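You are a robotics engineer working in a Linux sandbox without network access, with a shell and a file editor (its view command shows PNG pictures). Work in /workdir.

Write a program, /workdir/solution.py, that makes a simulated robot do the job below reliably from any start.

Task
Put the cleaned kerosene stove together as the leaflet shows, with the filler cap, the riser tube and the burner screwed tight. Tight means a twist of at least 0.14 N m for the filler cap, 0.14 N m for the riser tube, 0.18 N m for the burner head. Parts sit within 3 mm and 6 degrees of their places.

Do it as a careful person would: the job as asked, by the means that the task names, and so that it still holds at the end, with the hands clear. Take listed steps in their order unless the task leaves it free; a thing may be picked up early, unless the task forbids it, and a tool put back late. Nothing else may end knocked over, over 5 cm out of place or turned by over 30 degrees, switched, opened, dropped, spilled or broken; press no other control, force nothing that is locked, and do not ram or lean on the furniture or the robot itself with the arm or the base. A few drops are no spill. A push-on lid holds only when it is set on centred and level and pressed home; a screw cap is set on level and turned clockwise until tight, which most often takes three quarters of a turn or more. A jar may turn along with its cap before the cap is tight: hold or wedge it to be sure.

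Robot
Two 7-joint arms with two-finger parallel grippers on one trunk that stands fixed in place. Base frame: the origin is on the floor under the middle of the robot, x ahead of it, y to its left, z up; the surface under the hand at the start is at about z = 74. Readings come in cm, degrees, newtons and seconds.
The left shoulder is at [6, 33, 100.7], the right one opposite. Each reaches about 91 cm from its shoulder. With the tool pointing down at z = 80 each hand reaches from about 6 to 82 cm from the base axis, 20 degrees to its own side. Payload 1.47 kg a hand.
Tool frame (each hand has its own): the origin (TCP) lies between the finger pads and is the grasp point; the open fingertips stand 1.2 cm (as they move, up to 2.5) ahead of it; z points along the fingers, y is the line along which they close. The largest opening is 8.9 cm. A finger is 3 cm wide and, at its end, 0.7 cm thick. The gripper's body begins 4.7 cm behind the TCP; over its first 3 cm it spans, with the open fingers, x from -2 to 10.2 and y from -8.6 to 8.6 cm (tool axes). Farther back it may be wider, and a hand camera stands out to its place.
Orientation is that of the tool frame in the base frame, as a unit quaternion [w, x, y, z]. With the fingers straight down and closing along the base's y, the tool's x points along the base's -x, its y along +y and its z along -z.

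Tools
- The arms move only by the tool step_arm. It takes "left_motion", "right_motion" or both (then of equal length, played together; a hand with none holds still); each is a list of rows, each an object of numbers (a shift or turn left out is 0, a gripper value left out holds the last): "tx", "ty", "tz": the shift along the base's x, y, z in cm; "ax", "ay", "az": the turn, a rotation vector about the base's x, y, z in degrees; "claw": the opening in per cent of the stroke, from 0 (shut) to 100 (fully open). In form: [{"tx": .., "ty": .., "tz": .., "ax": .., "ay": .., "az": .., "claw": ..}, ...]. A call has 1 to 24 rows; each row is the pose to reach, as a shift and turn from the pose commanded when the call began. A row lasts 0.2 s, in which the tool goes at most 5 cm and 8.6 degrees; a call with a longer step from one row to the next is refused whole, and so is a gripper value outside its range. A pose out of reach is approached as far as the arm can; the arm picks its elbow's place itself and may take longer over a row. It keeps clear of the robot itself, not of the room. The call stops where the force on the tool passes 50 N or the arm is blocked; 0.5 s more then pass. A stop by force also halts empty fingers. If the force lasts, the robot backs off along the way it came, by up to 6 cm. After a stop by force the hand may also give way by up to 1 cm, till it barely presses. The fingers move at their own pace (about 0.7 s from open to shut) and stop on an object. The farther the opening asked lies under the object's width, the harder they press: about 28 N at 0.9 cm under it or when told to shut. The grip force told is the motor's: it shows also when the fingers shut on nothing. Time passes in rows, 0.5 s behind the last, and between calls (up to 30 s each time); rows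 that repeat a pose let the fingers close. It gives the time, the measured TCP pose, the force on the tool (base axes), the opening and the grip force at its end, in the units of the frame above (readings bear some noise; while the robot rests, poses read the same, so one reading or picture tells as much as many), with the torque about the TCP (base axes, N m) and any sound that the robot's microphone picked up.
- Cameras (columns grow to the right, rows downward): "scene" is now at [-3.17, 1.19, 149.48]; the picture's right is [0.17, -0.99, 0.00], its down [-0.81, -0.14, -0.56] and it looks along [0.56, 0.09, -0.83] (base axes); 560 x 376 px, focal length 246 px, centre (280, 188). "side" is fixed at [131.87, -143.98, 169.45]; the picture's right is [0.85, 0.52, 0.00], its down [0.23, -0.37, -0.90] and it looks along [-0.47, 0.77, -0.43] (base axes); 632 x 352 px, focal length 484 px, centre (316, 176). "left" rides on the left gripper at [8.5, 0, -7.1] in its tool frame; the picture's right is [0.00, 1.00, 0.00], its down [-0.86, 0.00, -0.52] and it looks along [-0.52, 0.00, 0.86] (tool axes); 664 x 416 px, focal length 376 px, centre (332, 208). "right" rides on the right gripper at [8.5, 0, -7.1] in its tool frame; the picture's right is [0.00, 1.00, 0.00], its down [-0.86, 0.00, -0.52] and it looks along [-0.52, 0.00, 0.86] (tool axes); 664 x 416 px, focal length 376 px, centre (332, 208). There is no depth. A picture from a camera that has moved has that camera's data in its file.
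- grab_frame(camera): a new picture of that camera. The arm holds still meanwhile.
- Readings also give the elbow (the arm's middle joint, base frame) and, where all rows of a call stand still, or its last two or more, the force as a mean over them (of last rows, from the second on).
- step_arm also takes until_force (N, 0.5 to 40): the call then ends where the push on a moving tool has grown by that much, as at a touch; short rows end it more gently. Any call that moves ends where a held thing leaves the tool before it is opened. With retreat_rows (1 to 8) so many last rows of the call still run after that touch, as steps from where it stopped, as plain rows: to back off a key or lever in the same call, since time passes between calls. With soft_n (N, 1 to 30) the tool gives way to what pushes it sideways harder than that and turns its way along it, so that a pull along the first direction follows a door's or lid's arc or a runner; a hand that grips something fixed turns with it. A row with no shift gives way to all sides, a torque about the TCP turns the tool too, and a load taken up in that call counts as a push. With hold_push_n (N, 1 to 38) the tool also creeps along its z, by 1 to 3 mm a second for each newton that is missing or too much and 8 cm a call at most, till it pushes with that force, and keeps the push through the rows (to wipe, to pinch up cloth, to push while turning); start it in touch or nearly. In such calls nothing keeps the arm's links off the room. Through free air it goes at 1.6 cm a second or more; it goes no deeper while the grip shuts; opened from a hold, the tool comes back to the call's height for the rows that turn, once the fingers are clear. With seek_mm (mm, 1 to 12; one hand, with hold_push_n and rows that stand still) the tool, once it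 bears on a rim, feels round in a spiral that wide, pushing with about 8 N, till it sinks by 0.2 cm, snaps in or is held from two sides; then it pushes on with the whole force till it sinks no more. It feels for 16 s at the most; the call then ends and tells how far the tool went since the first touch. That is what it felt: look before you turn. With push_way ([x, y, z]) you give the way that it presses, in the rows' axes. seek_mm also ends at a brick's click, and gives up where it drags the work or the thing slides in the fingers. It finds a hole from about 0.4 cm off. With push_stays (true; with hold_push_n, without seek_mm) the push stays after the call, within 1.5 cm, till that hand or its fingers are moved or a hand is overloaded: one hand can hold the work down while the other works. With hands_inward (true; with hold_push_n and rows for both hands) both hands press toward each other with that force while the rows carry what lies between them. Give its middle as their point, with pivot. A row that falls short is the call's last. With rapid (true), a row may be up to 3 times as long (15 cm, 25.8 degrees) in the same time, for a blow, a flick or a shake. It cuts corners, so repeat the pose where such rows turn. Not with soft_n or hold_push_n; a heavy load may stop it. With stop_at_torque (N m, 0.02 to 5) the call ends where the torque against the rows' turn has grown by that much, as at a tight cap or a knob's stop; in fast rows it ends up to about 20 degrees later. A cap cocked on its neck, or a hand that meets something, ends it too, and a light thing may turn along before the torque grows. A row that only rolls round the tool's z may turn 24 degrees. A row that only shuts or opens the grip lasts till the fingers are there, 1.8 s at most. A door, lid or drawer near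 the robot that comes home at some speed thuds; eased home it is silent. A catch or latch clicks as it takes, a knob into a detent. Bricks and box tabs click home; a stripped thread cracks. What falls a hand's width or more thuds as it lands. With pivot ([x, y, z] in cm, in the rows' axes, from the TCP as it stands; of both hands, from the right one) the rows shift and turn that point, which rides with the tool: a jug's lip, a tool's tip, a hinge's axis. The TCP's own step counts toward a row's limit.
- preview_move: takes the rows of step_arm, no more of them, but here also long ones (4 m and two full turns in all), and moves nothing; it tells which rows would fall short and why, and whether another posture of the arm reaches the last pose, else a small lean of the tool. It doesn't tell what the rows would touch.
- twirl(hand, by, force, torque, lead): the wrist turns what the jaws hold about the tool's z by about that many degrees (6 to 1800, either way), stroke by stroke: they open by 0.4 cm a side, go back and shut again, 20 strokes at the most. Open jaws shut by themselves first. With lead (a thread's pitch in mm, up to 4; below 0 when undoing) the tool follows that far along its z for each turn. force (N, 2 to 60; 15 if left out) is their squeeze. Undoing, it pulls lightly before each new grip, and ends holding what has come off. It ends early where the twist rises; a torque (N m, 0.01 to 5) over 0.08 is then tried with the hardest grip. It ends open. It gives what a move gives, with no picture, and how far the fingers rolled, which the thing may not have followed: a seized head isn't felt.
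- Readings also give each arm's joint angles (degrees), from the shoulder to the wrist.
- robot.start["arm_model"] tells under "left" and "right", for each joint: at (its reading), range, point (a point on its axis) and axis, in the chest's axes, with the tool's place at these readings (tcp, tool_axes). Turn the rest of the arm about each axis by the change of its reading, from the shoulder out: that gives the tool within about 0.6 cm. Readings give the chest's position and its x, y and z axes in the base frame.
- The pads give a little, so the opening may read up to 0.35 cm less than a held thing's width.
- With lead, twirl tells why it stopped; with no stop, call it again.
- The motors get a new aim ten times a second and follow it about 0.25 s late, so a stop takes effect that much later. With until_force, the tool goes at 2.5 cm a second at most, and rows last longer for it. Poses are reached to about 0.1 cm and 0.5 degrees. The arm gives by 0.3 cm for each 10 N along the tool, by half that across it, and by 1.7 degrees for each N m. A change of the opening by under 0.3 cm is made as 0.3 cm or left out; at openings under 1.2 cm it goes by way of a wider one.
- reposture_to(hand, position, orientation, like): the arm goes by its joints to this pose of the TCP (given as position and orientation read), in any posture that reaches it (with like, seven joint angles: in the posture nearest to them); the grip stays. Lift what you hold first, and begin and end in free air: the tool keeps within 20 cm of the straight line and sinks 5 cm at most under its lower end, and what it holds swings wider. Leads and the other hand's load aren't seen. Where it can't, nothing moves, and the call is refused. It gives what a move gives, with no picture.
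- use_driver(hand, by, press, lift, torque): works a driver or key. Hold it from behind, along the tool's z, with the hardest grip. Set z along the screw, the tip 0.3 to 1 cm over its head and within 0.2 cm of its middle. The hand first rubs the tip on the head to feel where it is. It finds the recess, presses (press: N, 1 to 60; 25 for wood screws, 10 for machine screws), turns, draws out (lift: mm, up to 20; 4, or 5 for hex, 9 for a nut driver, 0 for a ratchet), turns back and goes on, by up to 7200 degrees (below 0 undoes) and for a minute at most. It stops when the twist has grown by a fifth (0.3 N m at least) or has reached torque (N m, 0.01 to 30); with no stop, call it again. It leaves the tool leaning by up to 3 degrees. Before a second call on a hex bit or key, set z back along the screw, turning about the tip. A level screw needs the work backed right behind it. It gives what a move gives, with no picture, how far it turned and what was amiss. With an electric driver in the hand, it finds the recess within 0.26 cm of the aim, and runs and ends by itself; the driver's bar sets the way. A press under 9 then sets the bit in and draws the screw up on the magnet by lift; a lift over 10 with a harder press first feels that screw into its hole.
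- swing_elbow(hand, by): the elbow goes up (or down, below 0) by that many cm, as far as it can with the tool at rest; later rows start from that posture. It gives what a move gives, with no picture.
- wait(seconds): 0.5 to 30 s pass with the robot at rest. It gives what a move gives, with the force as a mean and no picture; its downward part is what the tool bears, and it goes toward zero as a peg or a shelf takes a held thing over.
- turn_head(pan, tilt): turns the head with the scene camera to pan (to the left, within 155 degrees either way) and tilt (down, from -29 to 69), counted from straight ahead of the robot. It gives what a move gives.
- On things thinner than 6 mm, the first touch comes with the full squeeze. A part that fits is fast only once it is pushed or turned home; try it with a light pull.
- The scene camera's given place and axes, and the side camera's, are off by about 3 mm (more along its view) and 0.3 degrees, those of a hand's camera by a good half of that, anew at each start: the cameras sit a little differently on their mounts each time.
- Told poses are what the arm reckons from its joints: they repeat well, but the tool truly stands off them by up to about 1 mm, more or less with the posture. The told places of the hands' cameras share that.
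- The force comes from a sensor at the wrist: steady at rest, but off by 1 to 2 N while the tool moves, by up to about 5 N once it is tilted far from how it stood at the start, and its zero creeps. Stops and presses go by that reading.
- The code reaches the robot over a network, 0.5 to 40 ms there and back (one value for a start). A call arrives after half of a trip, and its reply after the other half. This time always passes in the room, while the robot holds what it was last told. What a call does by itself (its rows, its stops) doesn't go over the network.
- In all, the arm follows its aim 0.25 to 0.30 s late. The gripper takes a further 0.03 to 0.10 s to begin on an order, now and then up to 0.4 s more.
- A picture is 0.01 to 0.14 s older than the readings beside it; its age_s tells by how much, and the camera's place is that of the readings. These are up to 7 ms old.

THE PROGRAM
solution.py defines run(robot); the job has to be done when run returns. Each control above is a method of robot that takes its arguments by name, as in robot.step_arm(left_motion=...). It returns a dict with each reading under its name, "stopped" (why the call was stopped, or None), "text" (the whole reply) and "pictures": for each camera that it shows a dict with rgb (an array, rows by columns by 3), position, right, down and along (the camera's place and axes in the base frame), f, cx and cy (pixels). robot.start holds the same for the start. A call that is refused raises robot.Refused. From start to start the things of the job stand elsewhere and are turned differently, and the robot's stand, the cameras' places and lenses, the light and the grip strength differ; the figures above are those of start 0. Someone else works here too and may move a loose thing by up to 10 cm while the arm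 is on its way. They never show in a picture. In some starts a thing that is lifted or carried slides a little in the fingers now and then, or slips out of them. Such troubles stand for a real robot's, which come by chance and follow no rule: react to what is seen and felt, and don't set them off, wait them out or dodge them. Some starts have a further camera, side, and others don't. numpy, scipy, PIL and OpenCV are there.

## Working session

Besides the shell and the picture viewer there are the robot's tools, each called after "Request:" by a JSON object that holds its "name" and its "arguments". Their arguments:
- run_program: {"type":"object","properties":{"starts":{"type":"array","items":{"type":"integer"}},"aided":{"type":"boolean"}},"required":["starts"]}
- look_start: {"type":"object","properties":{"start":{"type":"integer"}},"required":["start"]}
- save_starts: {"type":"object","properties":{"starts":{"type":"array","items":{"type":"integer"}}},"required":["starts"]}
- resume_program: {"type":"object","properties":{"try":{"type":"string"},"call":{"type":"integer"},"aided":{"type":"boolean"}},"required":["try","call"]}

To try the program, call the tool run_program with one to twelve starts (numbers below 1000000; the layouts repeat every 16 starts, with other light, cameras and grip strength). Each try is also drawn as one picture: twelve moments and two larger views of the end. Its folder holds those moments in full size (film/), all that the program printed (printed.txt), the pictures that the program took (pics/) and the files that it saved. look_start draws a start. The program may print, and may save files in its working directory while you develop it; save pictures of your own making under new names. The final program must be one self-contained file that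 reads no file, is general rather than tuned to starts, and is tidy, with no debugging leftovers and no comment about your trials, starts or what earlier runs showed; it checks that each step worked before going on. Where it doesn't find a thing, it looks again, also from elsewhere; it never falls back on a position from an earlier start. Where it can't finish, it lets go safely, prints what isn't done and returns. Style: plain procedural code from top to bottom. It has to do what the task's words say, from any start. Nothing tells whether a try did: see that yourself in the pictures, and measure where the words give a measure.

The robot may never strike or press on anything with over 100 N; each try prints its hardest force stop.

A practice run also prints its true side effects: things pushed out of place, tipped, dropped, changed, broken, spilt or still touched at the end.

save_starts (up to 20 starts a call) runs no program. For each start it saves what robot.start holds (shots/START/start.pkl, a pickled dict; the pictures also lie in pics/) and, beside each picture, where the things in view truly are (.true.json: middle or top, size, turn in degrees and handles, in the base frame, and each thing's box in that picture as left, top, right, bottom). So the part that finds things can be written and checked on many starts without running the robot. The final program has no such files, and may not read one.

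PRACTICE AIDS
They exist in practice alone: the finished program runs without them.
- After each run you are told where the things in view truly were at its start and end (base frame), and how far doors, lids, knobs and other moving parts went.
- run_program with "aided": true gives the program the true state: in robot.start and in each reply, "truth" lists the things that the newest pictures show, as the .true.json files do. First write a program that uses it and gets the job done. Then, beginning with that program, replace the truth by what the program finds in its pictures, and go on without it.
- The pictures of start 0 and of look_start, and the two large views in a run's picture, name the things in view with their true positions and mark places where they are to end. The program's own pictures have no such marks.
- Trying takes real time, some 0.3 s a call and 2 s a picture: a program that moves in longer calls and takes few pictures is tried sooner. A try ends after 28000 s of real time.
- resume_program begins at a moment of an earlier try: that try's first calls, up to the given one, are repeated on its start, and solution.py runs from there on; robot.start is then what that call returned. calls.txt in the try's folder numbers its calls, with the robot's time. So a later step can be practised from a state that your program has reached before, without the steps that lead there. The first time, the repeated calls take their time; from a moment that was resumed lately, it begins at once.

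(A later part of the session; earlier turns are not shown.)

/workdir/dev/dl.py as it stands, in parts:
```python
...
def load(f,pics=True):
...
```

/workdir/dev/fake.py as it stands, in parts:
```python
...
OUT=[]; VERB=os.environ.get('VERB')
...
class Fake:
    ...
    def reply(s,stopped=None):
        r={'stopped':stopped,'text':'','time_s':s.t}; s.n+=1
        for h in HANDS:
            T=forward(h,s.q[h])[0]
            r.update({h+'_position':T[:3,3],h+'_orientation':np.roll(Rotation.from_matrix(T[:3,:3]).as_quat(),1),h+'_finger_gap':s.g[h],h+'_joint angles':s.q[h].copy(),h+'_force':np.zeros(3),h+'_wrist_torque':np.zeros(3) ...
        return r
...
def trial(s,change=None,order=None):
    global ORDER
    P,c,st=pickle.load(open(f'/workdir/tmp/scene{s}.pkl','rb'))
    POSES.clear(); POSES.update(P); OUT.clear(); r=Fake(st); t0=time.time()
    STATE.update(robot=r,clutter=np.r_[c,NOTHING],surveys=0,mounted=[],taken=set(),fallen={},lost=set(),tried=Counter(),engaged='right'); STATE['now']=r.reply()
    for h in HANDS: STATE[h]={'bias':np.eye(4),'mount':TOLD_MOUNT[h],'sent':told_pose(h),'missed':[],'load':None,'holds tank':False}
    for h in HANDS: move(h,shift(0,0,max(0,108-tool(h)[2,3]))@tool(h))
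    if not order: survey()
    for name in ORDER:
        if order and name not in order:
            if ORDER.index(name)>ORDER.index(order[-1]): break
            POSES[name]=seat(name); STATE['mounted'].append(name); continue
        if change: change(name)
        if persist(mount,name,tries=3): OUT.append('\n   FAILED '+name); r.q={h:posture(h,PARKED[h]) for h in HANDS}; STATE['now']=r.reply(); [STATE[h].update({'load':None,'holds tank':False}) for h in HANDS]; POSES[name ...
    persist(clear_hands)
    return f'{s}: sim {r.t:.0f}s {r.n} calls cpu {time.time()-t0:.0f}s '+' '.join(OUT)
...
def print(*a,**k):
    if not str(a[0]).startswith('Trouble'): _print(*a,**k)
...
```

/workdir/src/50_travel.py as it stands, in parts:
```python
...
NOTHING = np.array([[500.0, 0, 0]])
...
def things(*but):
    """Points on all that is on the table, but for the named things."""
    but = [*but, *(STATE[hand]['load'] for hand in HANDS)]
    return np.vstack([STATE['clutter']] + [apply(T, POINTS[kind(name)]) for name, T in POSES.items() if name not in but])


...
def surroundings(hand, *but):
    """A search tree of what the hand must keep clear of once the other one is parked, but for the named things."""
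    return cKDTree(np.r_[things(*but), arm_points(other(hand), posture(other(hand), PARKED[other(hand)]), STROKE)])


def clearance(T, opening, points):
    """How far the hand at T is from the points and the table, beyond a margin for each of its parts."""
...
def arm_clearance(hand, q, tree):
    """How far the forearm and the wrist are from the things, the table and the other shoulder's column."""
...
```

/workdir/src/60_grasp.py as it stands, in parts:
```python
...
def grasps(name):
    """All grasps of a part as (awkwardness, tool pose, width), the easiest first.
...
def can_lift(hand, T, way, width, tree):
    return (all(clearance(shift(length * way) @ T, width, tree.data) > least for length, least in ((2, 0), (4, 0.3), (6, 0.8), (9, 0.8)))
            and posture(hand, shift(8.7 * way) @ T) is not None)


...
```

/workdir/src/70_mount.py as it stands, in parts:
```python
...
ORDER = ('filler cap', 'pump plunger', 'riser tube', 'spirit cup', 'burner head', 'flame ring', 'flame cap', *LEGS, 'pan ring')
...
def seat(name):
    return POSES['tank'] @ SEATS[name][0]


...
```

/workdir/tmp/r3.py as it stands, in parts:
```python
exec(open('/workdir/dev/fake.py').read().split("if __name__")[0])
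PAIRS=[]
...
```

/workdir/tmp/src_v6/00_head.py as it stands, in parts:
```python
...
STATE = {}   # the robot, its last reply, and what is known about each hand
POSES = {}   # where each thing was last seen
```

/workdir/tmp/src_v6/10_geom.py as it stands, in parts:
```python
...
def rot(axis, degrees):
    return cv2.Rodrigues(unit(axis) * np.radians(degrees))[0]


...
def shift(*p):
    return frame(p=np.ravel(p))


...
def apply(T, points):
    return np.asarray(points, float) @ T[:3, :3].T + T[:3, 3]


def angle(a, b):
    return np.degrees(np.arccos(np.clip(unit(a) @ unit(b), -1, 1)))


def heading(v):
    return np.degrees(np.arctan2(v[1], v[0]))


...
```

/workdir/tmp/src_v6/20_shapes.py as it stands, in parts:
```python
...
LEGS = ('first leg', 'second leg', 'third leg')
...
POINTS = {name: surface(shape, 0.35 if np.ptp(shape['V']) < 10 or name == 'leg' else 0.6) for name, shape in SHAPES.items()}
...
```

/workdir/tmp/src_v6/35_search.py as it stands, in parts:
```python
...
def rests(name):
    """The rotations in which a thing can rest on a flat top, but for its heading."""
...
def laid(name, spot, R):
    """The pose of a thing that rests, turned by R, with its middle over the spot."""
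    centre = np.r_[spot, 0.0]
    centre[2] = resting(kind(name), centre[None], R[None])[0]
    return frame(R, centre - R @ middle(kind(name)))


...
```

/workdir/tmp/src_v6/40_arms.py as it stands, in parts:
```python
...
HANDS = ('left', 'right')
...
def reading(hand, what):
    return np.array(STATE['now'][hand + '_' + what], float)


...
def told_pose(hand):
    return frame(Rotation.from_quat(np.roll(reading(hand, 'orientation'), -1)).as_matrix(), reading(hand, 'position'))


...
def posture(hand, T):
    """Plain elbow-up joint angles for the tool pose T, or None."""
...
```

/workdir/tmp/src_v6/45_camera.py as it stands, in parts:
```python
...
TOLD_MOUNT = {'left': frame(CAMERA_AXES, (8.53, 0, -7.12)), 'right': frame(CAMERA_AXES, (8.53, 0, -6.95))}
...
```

```bash
cd /workdir && cat > tmp/t9.py <<'E'
import sys
argv=sys.argv[:]; __name__='x'
exec(open('/workdir/dev/fake.py').read())
_log=log
def log(*a):
    _log(*a)
    if a[0]=='meeting': OUT.append(f'(meet {a[1]} {a[2]})')
_ho=hand_over
def hand_over(hand):
    _g=globals()['go']
    def g(h,T,o=None):
        _g(h,T,o)
        if h==hand: OUT.append(f"{T[:3,3].round()} z{T[:3,2].round(1)} x{T[2,0]:.0f} q{reading(h,'joint angles').round()}")
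    globals()['go']=g
    try: return _ho(hand)
    finally: globals()['go']=_g
for s in eval(argv[1]):
    rng=np.random.default_rng(s+int(argv[2]))
    leg=LEGS[rng.integers(3)]
    def change(name):
        while True:
            spot=POSES['tank'][:2,3]+(rot(Z,rng.uniform(0,360))@X)[:2]*rng.uniform(11,22)
            T=laid(name,spot,rot(Z,rng.uniform(0,360))@rests('leg')[rng.integers(2)])
            if cKDTree(things(name)).query(apply(T,POINTS['leg']))[0].min()>0.3 and T[2,3]<74.5: break
        POSES[name]=T; STATE['fallen'][name]=(T,T); OUT.append(f'{name} at {spot.round()} h{heading(T[:3,2]):.0f}')
    print(trial(s,change,[leg]),flush=True)
E
export OMP_NUM_THREADS=1; (timeout 550 python3 tmp/t9.py "range(0,8)" 0 > tmp/o1.txt 2>&1 &  timeout 550 python3 tmp/t9.py "range(8,16)" 0 > tmp/o2.txt 2>&1; wait); cat tmp/o1.txt tmp/o2.txt | cut -c1-330
```

```text
0: sim 84s 46 calls cpu 15s third leg at [29.  6.] h24 [third l r m0.09 w0.98 t0 L90] (meet 100 -0.23) [34. 13. 99.] z[ 0.5  0.9 -0. ] x1 q[ 58.  26.   0. 147.  -2. -83.   0.]
1: sim 32s 17 calls cpu 7s second leg at [55. -2.] h72 
   !! there is no way to take the second leg 
   !! there is no way to take the second leg 
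   !! there is no way to take the second leg 
   FAILED second leg
2: sim 47s 27 calls cpu 31s third leg at [32. -2.] h158 [third l l m0.1 w0.98 t0 L90] (meet 47 -0.27) [ 35.   3. 100.] z[0. 1. 0.] x-1 q[ 67.  51.  -2.  67. -42. 143. -38.] 
   GO FAIL ['aim', 'engage', 'park'] from [ 35.   -2.1 100.1] [ 0.  1. -0.] [ 71.  67.  -5.  40. -50. 152. -52.] to [ 24.  52. 112.] [-0. -0. -1.] [ -46.52  -40.4     0.    126.16    0.     94.24 -136.51]
      rises [(100.1, 2.8, 3.8), (103.1, 2.8, 3.5), (106.1, 2.8, 3.1), (110.1, 2.73, 2.8)]
      falls [(112.0, 2.8, 38.5), (115.0, 2.8, 39.2), (118.0, 2.8, 39.9), (122.0, 2.8, 41.2), (127.0, 2.8, 43.3), (133.0, 2.8, 46.8)] 
   !! the left hand did not get through 
   GO FAIL ['aim', 'engage', 'park'] from [ 35.   -2.1 100.1] [ 0.  1. -0.] [ 71.  67.  -5.  40. -50. 152. -52.] to [ 24.  52. 112.] [-0. -0. -1.] [ -46.52  -40.4     0.    126.16    0.     94.24 -136.51]
      rises [(100.1, 2.8, 3.8), (103.1, 2.8, 3.5), (106.1, 2.8, 3.1), (110.1, 2.73, 2.8)]
      falls [(112.0, 2.8, 38.5), (115.0, 2.8, 39.2), (118.0, 2.8, 39.9), (122.0, 2.8, 41.2), (127.0, 2.8, 43.3), (133.0, 2.8, 46.8)] 
   !! the left hand did not get through 
   GO FAIL ['aim', 'engage', 'park'] from [ 35.   -2.1 100.1] [ 0.  1. -0.] [ 71.  67.  -5.  40. -50. 152. -52.] to [ 24.  52. 112.] [-0. -0. -1.] [ -46.52  -40.4     0.    126.16    0.     94.24 -136.51]
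      rises [(100.1, 2.8, 3.8), (103.1, 2.8, 3.5), (106.1, 2.8, 3.1), (110.1, 2.73, 2.8)]
      falls [(112.0, 2.8, 38.5), (115.0, 2.8, 39.2), (118.0, 2.8, 39.9), (122.0, 2.8, 41.2), (127.0, 2.8, 43.3), (133.0, 2.8, 46.8)] 
   !! the left hand did not get through 
   FAILED third leg
3: sim 16s 11 calls cpu 5s third leg at [36.  9.] h121 
   !! there is no way to take the third leg 
   !! there is no way to take the third leg 
   !! there is no way to take the third leg 
   FAILED third leg
4: sim 76s 45 calls cpu 10s third leg at [23. 14.] h119 [third l r m0.1 w0.98 t0 L90] (meet 57 -0.27) [ 34.  13. 104.] z[ 0.5  0.9 -0. ] x1 q[ 58.  16.  -0. 149.  -2. -75.   1.]
5: sim 39s 18 calls cpu 9s third leg at [66. 18.] h57 
   !! there is no way to take the third leg 
   !! there is no way to take the third leg 
   !! there is no way to take the third leg 
   FAILED third leg
6: sim 45s 27 calls cpu 35s second leg at [71. 13.] h-27 [second  l m-0.1 w0.98 t0 L90] (meet 71 -0.45) [35.  3. 97.] z[ 0.  1. -0.] x1 q[ 67.  53.  -3.  68. -41. 141. 144.] 
   GO FAIL ['aim', 'engage', 'park'] from [35.  -2.1 97.5] [ 0.  1. -0.] [ 70.  69.  -5.  40. -48. 150. 132.] to [ 24.  52. 112.] [-0. -0. -1.] [ -46.58  -40.45   -0.    126.2    -0.     94.26 -136.58]
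      rises [(97.5, 2.8, 4.0), (100.5, 2.8, 3.8), (103.5, 2.8, 3.4), (107.5, 2.8, 3.0), (112.5, 1.42, 2.7)]
      falls [(112.0, 2.8, 38.5), (115.0, 2.8, 39.1), (118.0, 2.8, 39.9), (122.0, 2.8, 41.2), (127.0, 2.8, 43.2), (133.0, 2.8, 46.8)] 
   !! the left hand did not get through 
   GO FAIL ['aim', 'engage', 'park'] from [35.  -2.1 97.5] [ 0.  1. -0.] [ 70.  69.  -5.  40. -48. 150. 132.] to [ 24.  52. 112.] [-0. -0. -1.] [ -46.58  -40.45   -0.    126.2    -0.     94.26 -136.58]
      rises [(97.5, 2.8, 4.0), (100.5, 2.8, 3.8), (103.5, 2.8, 3.4), (107.5, 2.8, 3.0), (112.5, 1.42, 2.7)]
      falls [(112.0, 2.8, 38.5), (115.0, 2.8, 39.1), (118.0, 2.8, 39.9), (122.0, 2.8, 41.2), (127.0, 2.8, 43.2), (133.0, 2.8, 46.8)] 
   !! the left hand did not get through 
   GO FAIL ['aim', 'engage', 'park'] from [35.  -2.1 97.5] [ 0.  1. -0.] [ 70.  69.  -5.  40. -48. 150. 132.] to [ 24.  52. 112.] [-0. -0. -1.] [ -46.58  -40.45   -0.    126.2    -0.     94.26 -136.58]
      rises [(97.5, 2.8, 4.0), (100.5, 2.8, 3.8), (103.5, 2.8, 3.4), (107.5, 2.8, 3.0), (112.5, 1.42, 2.7)]
      falls [(112.0, 2.8, 38.5), (115.0, 2.8, 39.1), (118.0, 2.8, 39.9), (122.0, 2.8, 41.2), (127.0, 2.8, 43.2), (133.0, 2.8, 46.8)] 
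   !! the left hand did not get through 
   FAILED second leg
7: sim 24s 11 calls cpu 5s third leg at [74.  1.] h171 
   !! there is no way to take the third leg 
   !! there is no way to take the third leg 
   !! there is no way to take the third leg 
   FAILED third leg
8: sim 49s 29 calls cpu 31s third leg at [60. 24.] h-3 [third l l m-0.5 w0.98 t0 L90] (meet 56 -0.3) [33.  4. 92.] z[ 0.9  0.5 -0. ] x-1 q[ 85.  22.  -1. 130. -68. 101. -26.] 
   GO FAIL ['aim', 'engage', 'park'] from [28.8  1.6 92.9] [ 0.87  0.5  -0.  ] [ 89.  24.   2. 125. -63. 105. -27.] to [ 24.  52. 112.] [-0. -0. -1.] [ -46.57  -40.47   -0.    126.21    0.     94.27 -136.56]
      rises [(92.9, 2.8, 0.6), (95.9, 2.8, 0.6), (98.9, 2.8, 0.6), (102.9, 2.74, 0.6), (107.9, 1.44, 0.6)]
      falls [(112.0, 2.8, 38.5), (115.0, 2.8, 39.1), (118.0, 2.8, 39.9), (122.0, 2.8, 41.2), (127.0, 2.8, 43.2), (133.0, 2.8, 46.8)] 
   !! the left hand did not get through 
   GO FAIL ['aim', 'engage', 'park'] from [28.8  1.6 92.9] [ 0.87  0.5  -0.  ] [ 89.  24.   2. 125. -63. 105. -27.] to [ 24.  52. 112.] [-0. -0. -1.] [ -46.57  -40.47   -0.    126.21    0.     94.27 -136.56]
      rises [(92.9, 2.8, 0.6), (95.9, 2.8, 0.6), (98.9, 2.8, 0.6), (102.9, 2.74, 0.6), (107.9, 1.44, 0.6)]
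      falls [(112.0, 2.8, 38.5), (115.0, 2.8, 39.1), (118.0, 2.8, 39.9), (122.0, 2.8, 41.2), (127.0, 2.8, 43.2), (133.0, 2.8, 46.8)] 
   !! the left hand did not get through 
   GO FAIL ['aim', 'engage', 'park'] from [28.8  1.6 92.9] [ 0.87  0.5  -0.  ] [ 89.  24.   2. 125. -63. 105. -27.] to [ 24.  52. 112.] [-0. -0. -1.] [ -46.57  -40.47   -0.    126.21    0.     94.27 -136.56]
      rises [(92.9, 2.8, 0.6), (95.9, 2.8, 0.6), (98.9, 2.8, 0.6), (102.9, 2.74, 0.6), (107.9, 1.44, 0.6)]
      falls [(112.0, 2.8, 38.5), (115.0, 2.8, 39.1), (118.0, 2.8, 39.9), (122.0, 2.8, 41.2), (127.0, 2.8, 43.2), (133.0, 2.8, 46.8)] 
   !! the left hand did not get through 
   FAILED third leg
9: sim 56s 33 calls cpu 46s second leg at [58. 15.] h-95 [second  l m-0.02 w0.98 t0 L90] (meet 73 -0.44) [35.  3. 99.] z[ 0.  1. -0.] x1 q[ 70.  51.  -6.  68. -41. 142. 140.] 
   GO FAIL ['aim', 'engage', 'park'] from [ 34.9  -2.  100. ] [-0.  1. -0.] [ 72.  67.  -8.  41. -48. 151. 128.] to [ 24.  52. 112.] [-0. -0. -1.] [ -46.55  -40.42    0.    126.14   -0.     94.28 -136.54]
      rises [(100.0, 2.8, 3.7), (103.0, 2.8, 3.4), (106.0, 2.8, 3.1), (110.0, 2.69, 2.8), (115.0, 1.39, 2.8)]
      falls [(112.0, 2.8, 38.5), (115.0, 2.8, 39.1), (118.0, 2.8, 39.9), (122.0, 2.8, 41.2), (127.0, 2.8, 43.2), (133.0, 2.8, 46.8)] 
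   !! the left hand did not get through 
   GO FAIL ['aim', 'engage', 'park'] from [ 34.9  -2.  100. ] [-0.  1. -0.] [ 72.  67.  -8.  41. -48. 151. 128.] to [ 24.  52. 112.] [-0. -0. -1.] [ -46.55  -40.42    0.    126.14   -0.     94.28 -136.54]
      rises [(100.0, 2.8, 3.7), (103.0, 2.8, 3.4), (106.0, 2.8, 3.1), (110.0, 2.69, 2.8), (115.0, 1.39, 2.8)]
      falls [(112.0, 2.8, 38.5), (115.0, 2.8, 39.1), (118.0, 2.8, 39.9), (122.0, 2.8, 41.2), (127.0, 2.8, 43.2), (133.0, 2.8, 46.8)] 
   !! the left hand did not get through 
   GO FAIL ['aim', 'engage', 'park'] from [ 34.9  -2.  100. ] [-0.  1. -0.] [ 72.  67.  -8.  41. -48. 151. 128.] to [ 24.  52. 112.] [-0. -0. -1.] [ -46.55  -40.42    0.    126.14   -0.     94.28 -136.54]
      rises [(100.0, 2.8, 3.7), (103.0, 2.8, 3.4), (106.0, 2.8, 3.1), (110.0, 2.69, 2.8), (115.0, 1.39, 2.8)]
      falls [(112.0, 2.8, 38.5), (115.0, 2.8, 39.1), (118.0, 2.8, 39.9), (122.0, 2.8, 41.2), (127.0, 2.8, 43.2), (133.0, 2.8, 46.8)] 
   !! the left hand did not get through 
   FAILED second leg
10: sim 87s 48 calls cpu 32s third leg at [48. -2.] h-0 [third l l m-0.24 w0.98 t0 L90] (meet 72 -0.26) 
   ~~ row falls short third leg left [43. -4. 91.] [ -46. -116.   97.  154.    1.  -52.  -64.] go go move 
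   GO FAIL ['hand_over', 'hand_over', 'g'] from [43.2 -4.  93.7] [ 0.87 -0.5  -0.  ] [ -46. -116.   97.  154.    1.  -52.  -64.] to [43.2 -4.  90. ] [ 0.87 -0.5  -0.  ] [-50.34 -99.47 111.77 150.9   24.96 -53.49 -92.41]
      rises [(93.7, 2.8, 6.4), (96.7, 2.8, 8.7), (99.7, 2.8, 11.1), (103.7, 2.8, 14.3), (108.7, 2.8, 18.3), (114.7, 2.8, 20.9), (121.7, 2.8, 21.7), (129.7, 2.8, 23.7)]
      falls [(90.0, 2.8, 8.7), (93.0, 2.8, 12.0), (96.0, 2.8, 14.7), (100.0, 2.8, 16.0), (105.0, 2.8, 17.9), (111.0, 2.8, 21.1), (118.0, 2.8, 24.6), (126.0, 2.8, 26.7)] 
   !! the left hand did not get through (meet 72 -0.27) 
   GO FAIL ['hand_over', 'hand_over', 'g'] from [43.2 -4.  93.7] [ 0.87 -0.5  -0.  ] [ -46. -116.   97.  154.    1.  -52.  -64.] to [44.  -3.2 97. ] [ 0.5  -0.87 -0.  ] [136.66 -98.61 -95.53 155.    -4.29 -51.89  83.02]
      rises [(93.7, 2.8, 6.4), (96.7, 2.8, 8.7), (99.7, 2.8, 11.1), (103.7, 2.8, 14.3), (108.7, 2.8, 18.3), (114.7, 2.8, 20.9), (121.7, 2.8, 21.7), (129.7, 2.8, 23.7)]
      falls [(97.0, 2.8, 8.2), (100.0, 2.8, 9.5), (103.0, 2.8, 11.2), (107.0, 2.8, 18.7), (112.0, 2.8, 21.2), (118.0, 2.8, 29.0), (125.0, 2.8, 30.6), (133.0, 2.8, 33.6)] 
   !! the left hand did not get through (meet 72 -0.27) [43. -4. 97.] z[ 0.9 -0.5 -0. ] x-1 q[-50. -98.  96. 155.   5. -55. -84.] (q4 166 third )
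11: sim 22s 11 calls cpu 6s first leg at [17. 11.] h-80 
   !! there is no way to take the first leg 
   !! there is no way to take the first leg 
   !! there is no way to take the first leg 
   FAILED first leg
12: sim 72s 43 calls cpu 30s second leg at [29. 16.] h-116 [second  r m0.04 w0.98 t0 L90] (meet 86 -0.25) [ 37. -16.  95.] z[-0.9  0.5  0. ] x-1 q[  1.  36.   1. 101.  40. 125.  27.]
13: sim 38s 15 calls cpu 6s third leg at [64. 11.] h-49 
   !! there is no way to take the third leg 
   !! there is no way to take the third leg 
   !! there is no way to take the third leg 
   FAILED third leg
14: sim 20s 15 calls cpu 6s first leg at [23. 28.] h40 (q4 167 first ) 
   !! there is no way to take the first leg 
   !! there is no way to take the first leg 
   !! there is no way to take the first leg 
   FAILED first leg
15: sim 74s 43 calls cpu 30s third leg at [29. 11.] h-169 [third l r m0.06 w0.98 t0 L90] (meet 75 -0.25) [ 37. -16.  95.] z[-0.9  0.5  0. ] x-1 q[  1.  36.   1. 101.  40. 125.  27.]
```

```bash
cd /workdir && cat > tmp/t10.py <<'E'
import sys
argv=sys.argv[:]; __name__='x'
exec(open('/workdir/dev/fake.py').read())
for s in eval(argv[1]):
    rng=np.random.default_rng(s+int(argv[2]))
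    name=LEGS[rng.integers(3)]
    P,c,st=pickle.load(open(f'/workdir/tmp/scene{s}.pkl','rb'))
    POSES.clear(); POSES.update(P); r=Fake(st)
    STATE.update(robot=r,clutter=np.r_[c,NOTHING],surveys=0,mounted=[],taken=set(),fallen={},lost=set(),tried=Counter(),engaged='right'); STATE['now']=r.reply()
    for h in HANDS: STATE[h]={'bias':np.eye(4),'mount':TOLD_MOUNT[h],'sent':told_pose(h),'missed':[],'load':None,'holds tank':False}
    for n in ORDER[:ORDER.index(name)]: POSES[n]=seat(n)
    while True:
        spot=POSES['tank'][:2,3]+(rot(Z,rng.uniform(0,360))@X)[:2]*rng.uniform(11,22)
        T=laid(name,spot,rot(Z,rng.uniform(0,360))@rests('leg')[rng.integers(2)])
        if cKDTree(things(name)).query(apply(T,POINTS['leg']))[0].min()>0.3 and T[2,3]<74.5: break
    print(s,name,spot.round(),'tank',POSES['tank'][:2,3].round())
    for h in HANDS:
        tree=surroundings(h,name)
        for i,(a,G,w) in enumerate(grasps(name)):
            U=T@G
            if w>0.6 and angle(U[:3,2],-Z)<82:
                q=posture(h,U); back=U@shift(0,0,-5)
                print('   ',h,i,'h',G[2,3].round(1),'clr',round(clearance(U,w+0.6,tree.data),2),'back',round(min(clearance(shift(0,0,up)@back,w+.6,tree.data) for up in (0,5,12)),2),'q',None if q is None else (q.round(),round(arm_clearance(h,q,tree),1)),can_lift(h,U,Z,w,tree))
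E
OMP_NUM_THREADS=1 python3 tmp/t10.py "[1,3,5,7,13,14]" 0 | cut -c1-150
```

```text
1 second leg [55. -2.] tank [43.  2.]
    left 6 h 10.0 clr -4.13 back -2.99 q (array([ 36.,  37.,  -0., 100.,   0.,  43., -73.]), np.float64(-4.7)) False
    left 7 h 10.0 clr -4.13 back -2.99 q (array([ 36.,  37.,  -0., 100.,   0.,  43., 107.]), np.float64(-4.7)) False
    left 10 h 7.5 clr -4.46 back -4.14 q (array([ 38.,  38.,  -0.,  97.,   0.,  44., -70.]), np.float64(-5.8)) False
    left 11 h 7.5 clr -4.46 back -4.14 q (array([ 38.,  38.,  -0.,  97.,   0.,  44., 110.]), np.float64(-5.8)) False
    left 14 h 5.0 clr -3.35 back -2.07 q (array([ 40.,  40.,  -0.,  95.,   0.,  45., -68.]), np.float64(-4.1)) False
    left 15 h 5.0 clr -3.35 back -2.28 q (array([ 40.,  40.,  -0.,  95.,   0.,  45., 112.]), np.float64(-4.1)) False
    right 6 h 10.0 clr -4.13 back -2.99 q (array([ 34.,  35.,   0., 103.,   0.,  42., 142.]), np.float64(-5.0)) False
    right 7 h 10.0 clr -4.13 back -2.99 q (array([ 34.,  35.,   0., 103.,   0.,  42., -38.]), np.float64(-5.0)) False
    right 10 h 7.5 clr -4.46 back -4.14 q (array([ 32.,  32.,   0., 109.,   0.,  39., 141.]), np.float64(-5.8)) False
    right 11 h 7.5 clr -4.46 back -4.14 q (array([ 32.,  32.,   0., 109.,   0.,  39., -39.]), np.float64(-5.8)) False
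    right 14 h 5.0 clr -3.35 back -2.07 q (array([ 30.,  29.,   0., 114.,   0.,  37., 139.]), np.float64(-4.1)) False
    right 15 h 5.0 clr -3.35 back -2.28 q (array([ 30.,  29.,   0., 114.,   0.,  37., -41.]), np.float64(-4.1)) False
3 third leg [36.  9.] tank [51. 10.]
    left 5 h 10.0 clr 0.02 back 0.63 q (array([ 37.,   8.,  -0., 146.,   0.,  25., -22.]), np.float64(0.1)) False
    left 8 h 10.0 clr 0.02 back 0.63 q (array([ 46.,   8.,  -9., 146.,   3.,  25., 156.]), np.float64(0.1)) False
    left 9 h 7.5 clr 0.02 back 0.63 q (array([ 38.,  12.,  -0., 142.,   0.,  27., -21.]), np.float64(0.8)) False
    left 12 h 7.5 clr 0.02 back 0.63 q (array([ 50.,  12., -11., 141.,   5.,  27., 156.]), np.float64(0.8)) False
    left 13 h 5.0 clr -1.08 back 1.05 q (array([ 39.,  15.,  -0., 137.,   0.,  29., -19.]), np.float64(1.8)) False
    left 16 h 5.0 clr -1.08 back 1.05 q (array([ 53.,  15., -13., 136.,   7.,  29., 155.]), np.float64(2.1)) False
    right 5 h 10.0 clr 0.02 back 0.63 q (array([ 54.,  28.,   0., 115.,  -0.,  37., 113.]), np.float64(0.1)) False
    right 8 h 10.0 clr 0.02 back 0.63 q (array([ 54.,  28.,   0., 115.,  -0.,  37., -67.]), np.float64(0.1)) False
    right 9 h 7.5 clr 0.02 back 0.63 q (array([ 52.,  27.,   0., 117.,  -0.,  36., 110.]), np.float64(0.8)) False
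    right 12 h 7.5 clr 0.02 back 0.63 q (array([ 52.,  27.,   0., 117.,  -0.,  36., -70.]), np.float64(0.8)) False
    right 13 h 5.0 clr -1.08 back 1.05 q (array([ 49.,  26.,   0., 119.,  -0.,  35., 108.]), np.float64(2.1)) False
    right 16 h 5.0 clr -1.08 back 1.05 q (array([ 49.,  26.,   0., 119.,  -0.,  35., -72.]), np.float64(2.1)) False
5 third leg [66. 18.] tank [52. 13.]
    left 5 h 10.0 clr -0.24 back 0.46 q (array([  14.,   46.,    0.,   84.,    0.,   50., -109.]), np.float64(-2.8)) False
    left 8 h 10.0 clr -0.24 back 0.46 q (array([14., 46.,  0., 84.,  0., 50., 71.]), np.float64(-2.8)) False
    left 9 h 7.5 clr -0.63 back -0.64 q (array([  16.,   44.,    0.,   87.,    0.,   49., -107.]), np.float64(-4.1)) False
    left 12 h 7.5 clr -0.63 back -0.64 q (array([16., 44.,  0., 87.,  0., 49., 73.]), np.float64(-4.1)) False
    left 13 h 5.0 clr -0.63 back -0.64 q (array([  18.,   43.,    0.,   89.,    0.,   48., -105.]), np.float64(-3.9)) False
    left 16 h 5.0 clr -0.63 back -0.64 q (array([18., 43.,  0., 89.,  0., 48., 75.]), np.float64(-3.9)) False
    right 5 h 10.0 clr -0.24 back 0.46 q None False
    right 8 h 10.0 clr -0.24 back 0.46 q None False
    right 9 h 7.5 clr -0.63 back -0.64 q None False
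    right 12 h 7.5 clr -0.63 back -0.64 q None False
    right 13 h 5.0 clr -0.63 back -0.64 q None False
    right 16 h 5.0 clr -0.63 back -0.64 q None False
7 third leg [74.  1.] tank [59. 12.]
    left 6 h 10.0 clr 0.02 back 2.8 q None False
    left 7 h 10.0 clr 0.02 back 0.3 q None False
    left 10 h 7.5 clr 0.02 back 2.8 q None False
    left 11 h 7.5 clr 0.02 back 2.78 q None False
    left 14 h 5.0 clr 0.02 back 2.15 q None False
    left 15 h 5.0 clr 0.02 back 2.8 q None False
    right 6 h 10.0 clr 0.02 back 2.8 q None False
    right 7 h 10.0 clr 0.02 back 0.3 q None False
    right 10 h 7.5 clr 0.02 back 2.8 q None False
    right 11 h 7.5 clr 0.02 back 2.78 q None False
    right 14 h 5.0 clr 0.02 back 2.15 q None False
    right 15 h 5.0 clr 0.02 back 2.8 q None False
13 third leg [64. 11.] tank [45.  1.]
    left 6 h 10.0 clr -3.2 back -3.2 q (array([ 23.,  45.,  -4.,  86.,   4.,  50., 148.]), np.float64(-2.4)) False
    left 7 h 10.0 clr -3.2 back -3.2 q (array([ 19.,  45.,   0.,  86.,   0.,  49., -30.]), np.float64(-2.4)) False
    left 10 h 7.5 clr -3.2 back -3.2 q (array([ 21.,  41.,  -3.,  93.,   3.,  46., 147.]), np.float64(-3.0)) False
    left 11 h 7.5 clr -3.2 back -3.2 q (array([ 18.,  41.,   0.,  93.,   0.,  46., -31.]), np.float64(-3.0)) False
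    left 14 h 5.0 clr -3.4 back -3.4 q (array([ 19.,  37.,  -2.,  99.,   2.,  44., 146.]), np.float64(-4.2)) False
    left 15 h 5.0 clr -3.4 back -3.4 q (array([ 17.,  37.,   0.,  99.,   0.,  44., -32.]), np.float64(-4.2)) False
    right 6 h 10.0 clr -3.2 back -3.2 q None False
    right 7 h 10.0 clr -3.2 back -3.2 q None False
    right 10 h 7.5 clr -3.2 back -3.2 q None False
    right 11 h 7.5 clr -3.2 back -3.2 q None False
    right 14 h 5.0 clr -3.4 back -3.4 q None False
    right 15 h 5.0 clr -3.4 back -3.4 q None False
14 first leg [23. 28.] tank [36. 14.]
    left 6 h 10.0 clr 0.02 back 2.8 q None False
    left 7 h 10.0 clr 0.02 back 2.8 q None False
    left 10 h 7.5 clr 0.02 back 2.8 q None False
    left 11 h 7.5 clr 0.02 back 2.8 q None False
    left 14 h 5.0 clr 0.02 back 2.8 q None False
    left 15 h 5.0 clr 0.02 back 2.8 q None False
    right 6 h 10.0 clr 0.02 back 2.44 q (array([  75.,   49.,   -0.,   78.,   -0.,   53., -145.]), np.float64(-3.0)) True
    right 7 h 10.0 clr 0.02 back 2.44 q (array([75., 49., -0., 78., -0., 53., 35.]), np.float64(-3.0)) True
    right 10 h 7.5 clr 0.02 back 1.91 q (array([  76.,   45.,   -0.,   85.,   -0.,   50., -143.]), np.float64(-4.5)) True
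    right 11 h 7.5 clr 0.02 back 1.91 q (array([76., 45., -0., 85., -0., 50., 37.]), np.float64(-4.5)) True
    right 14 h 5.0 clr 0.02 back 1.01 q (array([  78.,   42.,   -0.,   92.,   -0.,   47., -142.]), np.float64(-5.7)) True
    right 15 h 5.0 clr 0.02 back 1.01 q (array([78., 42., -0., 92., -0., 47., 38.]), np.float64(-5.7)) True
```

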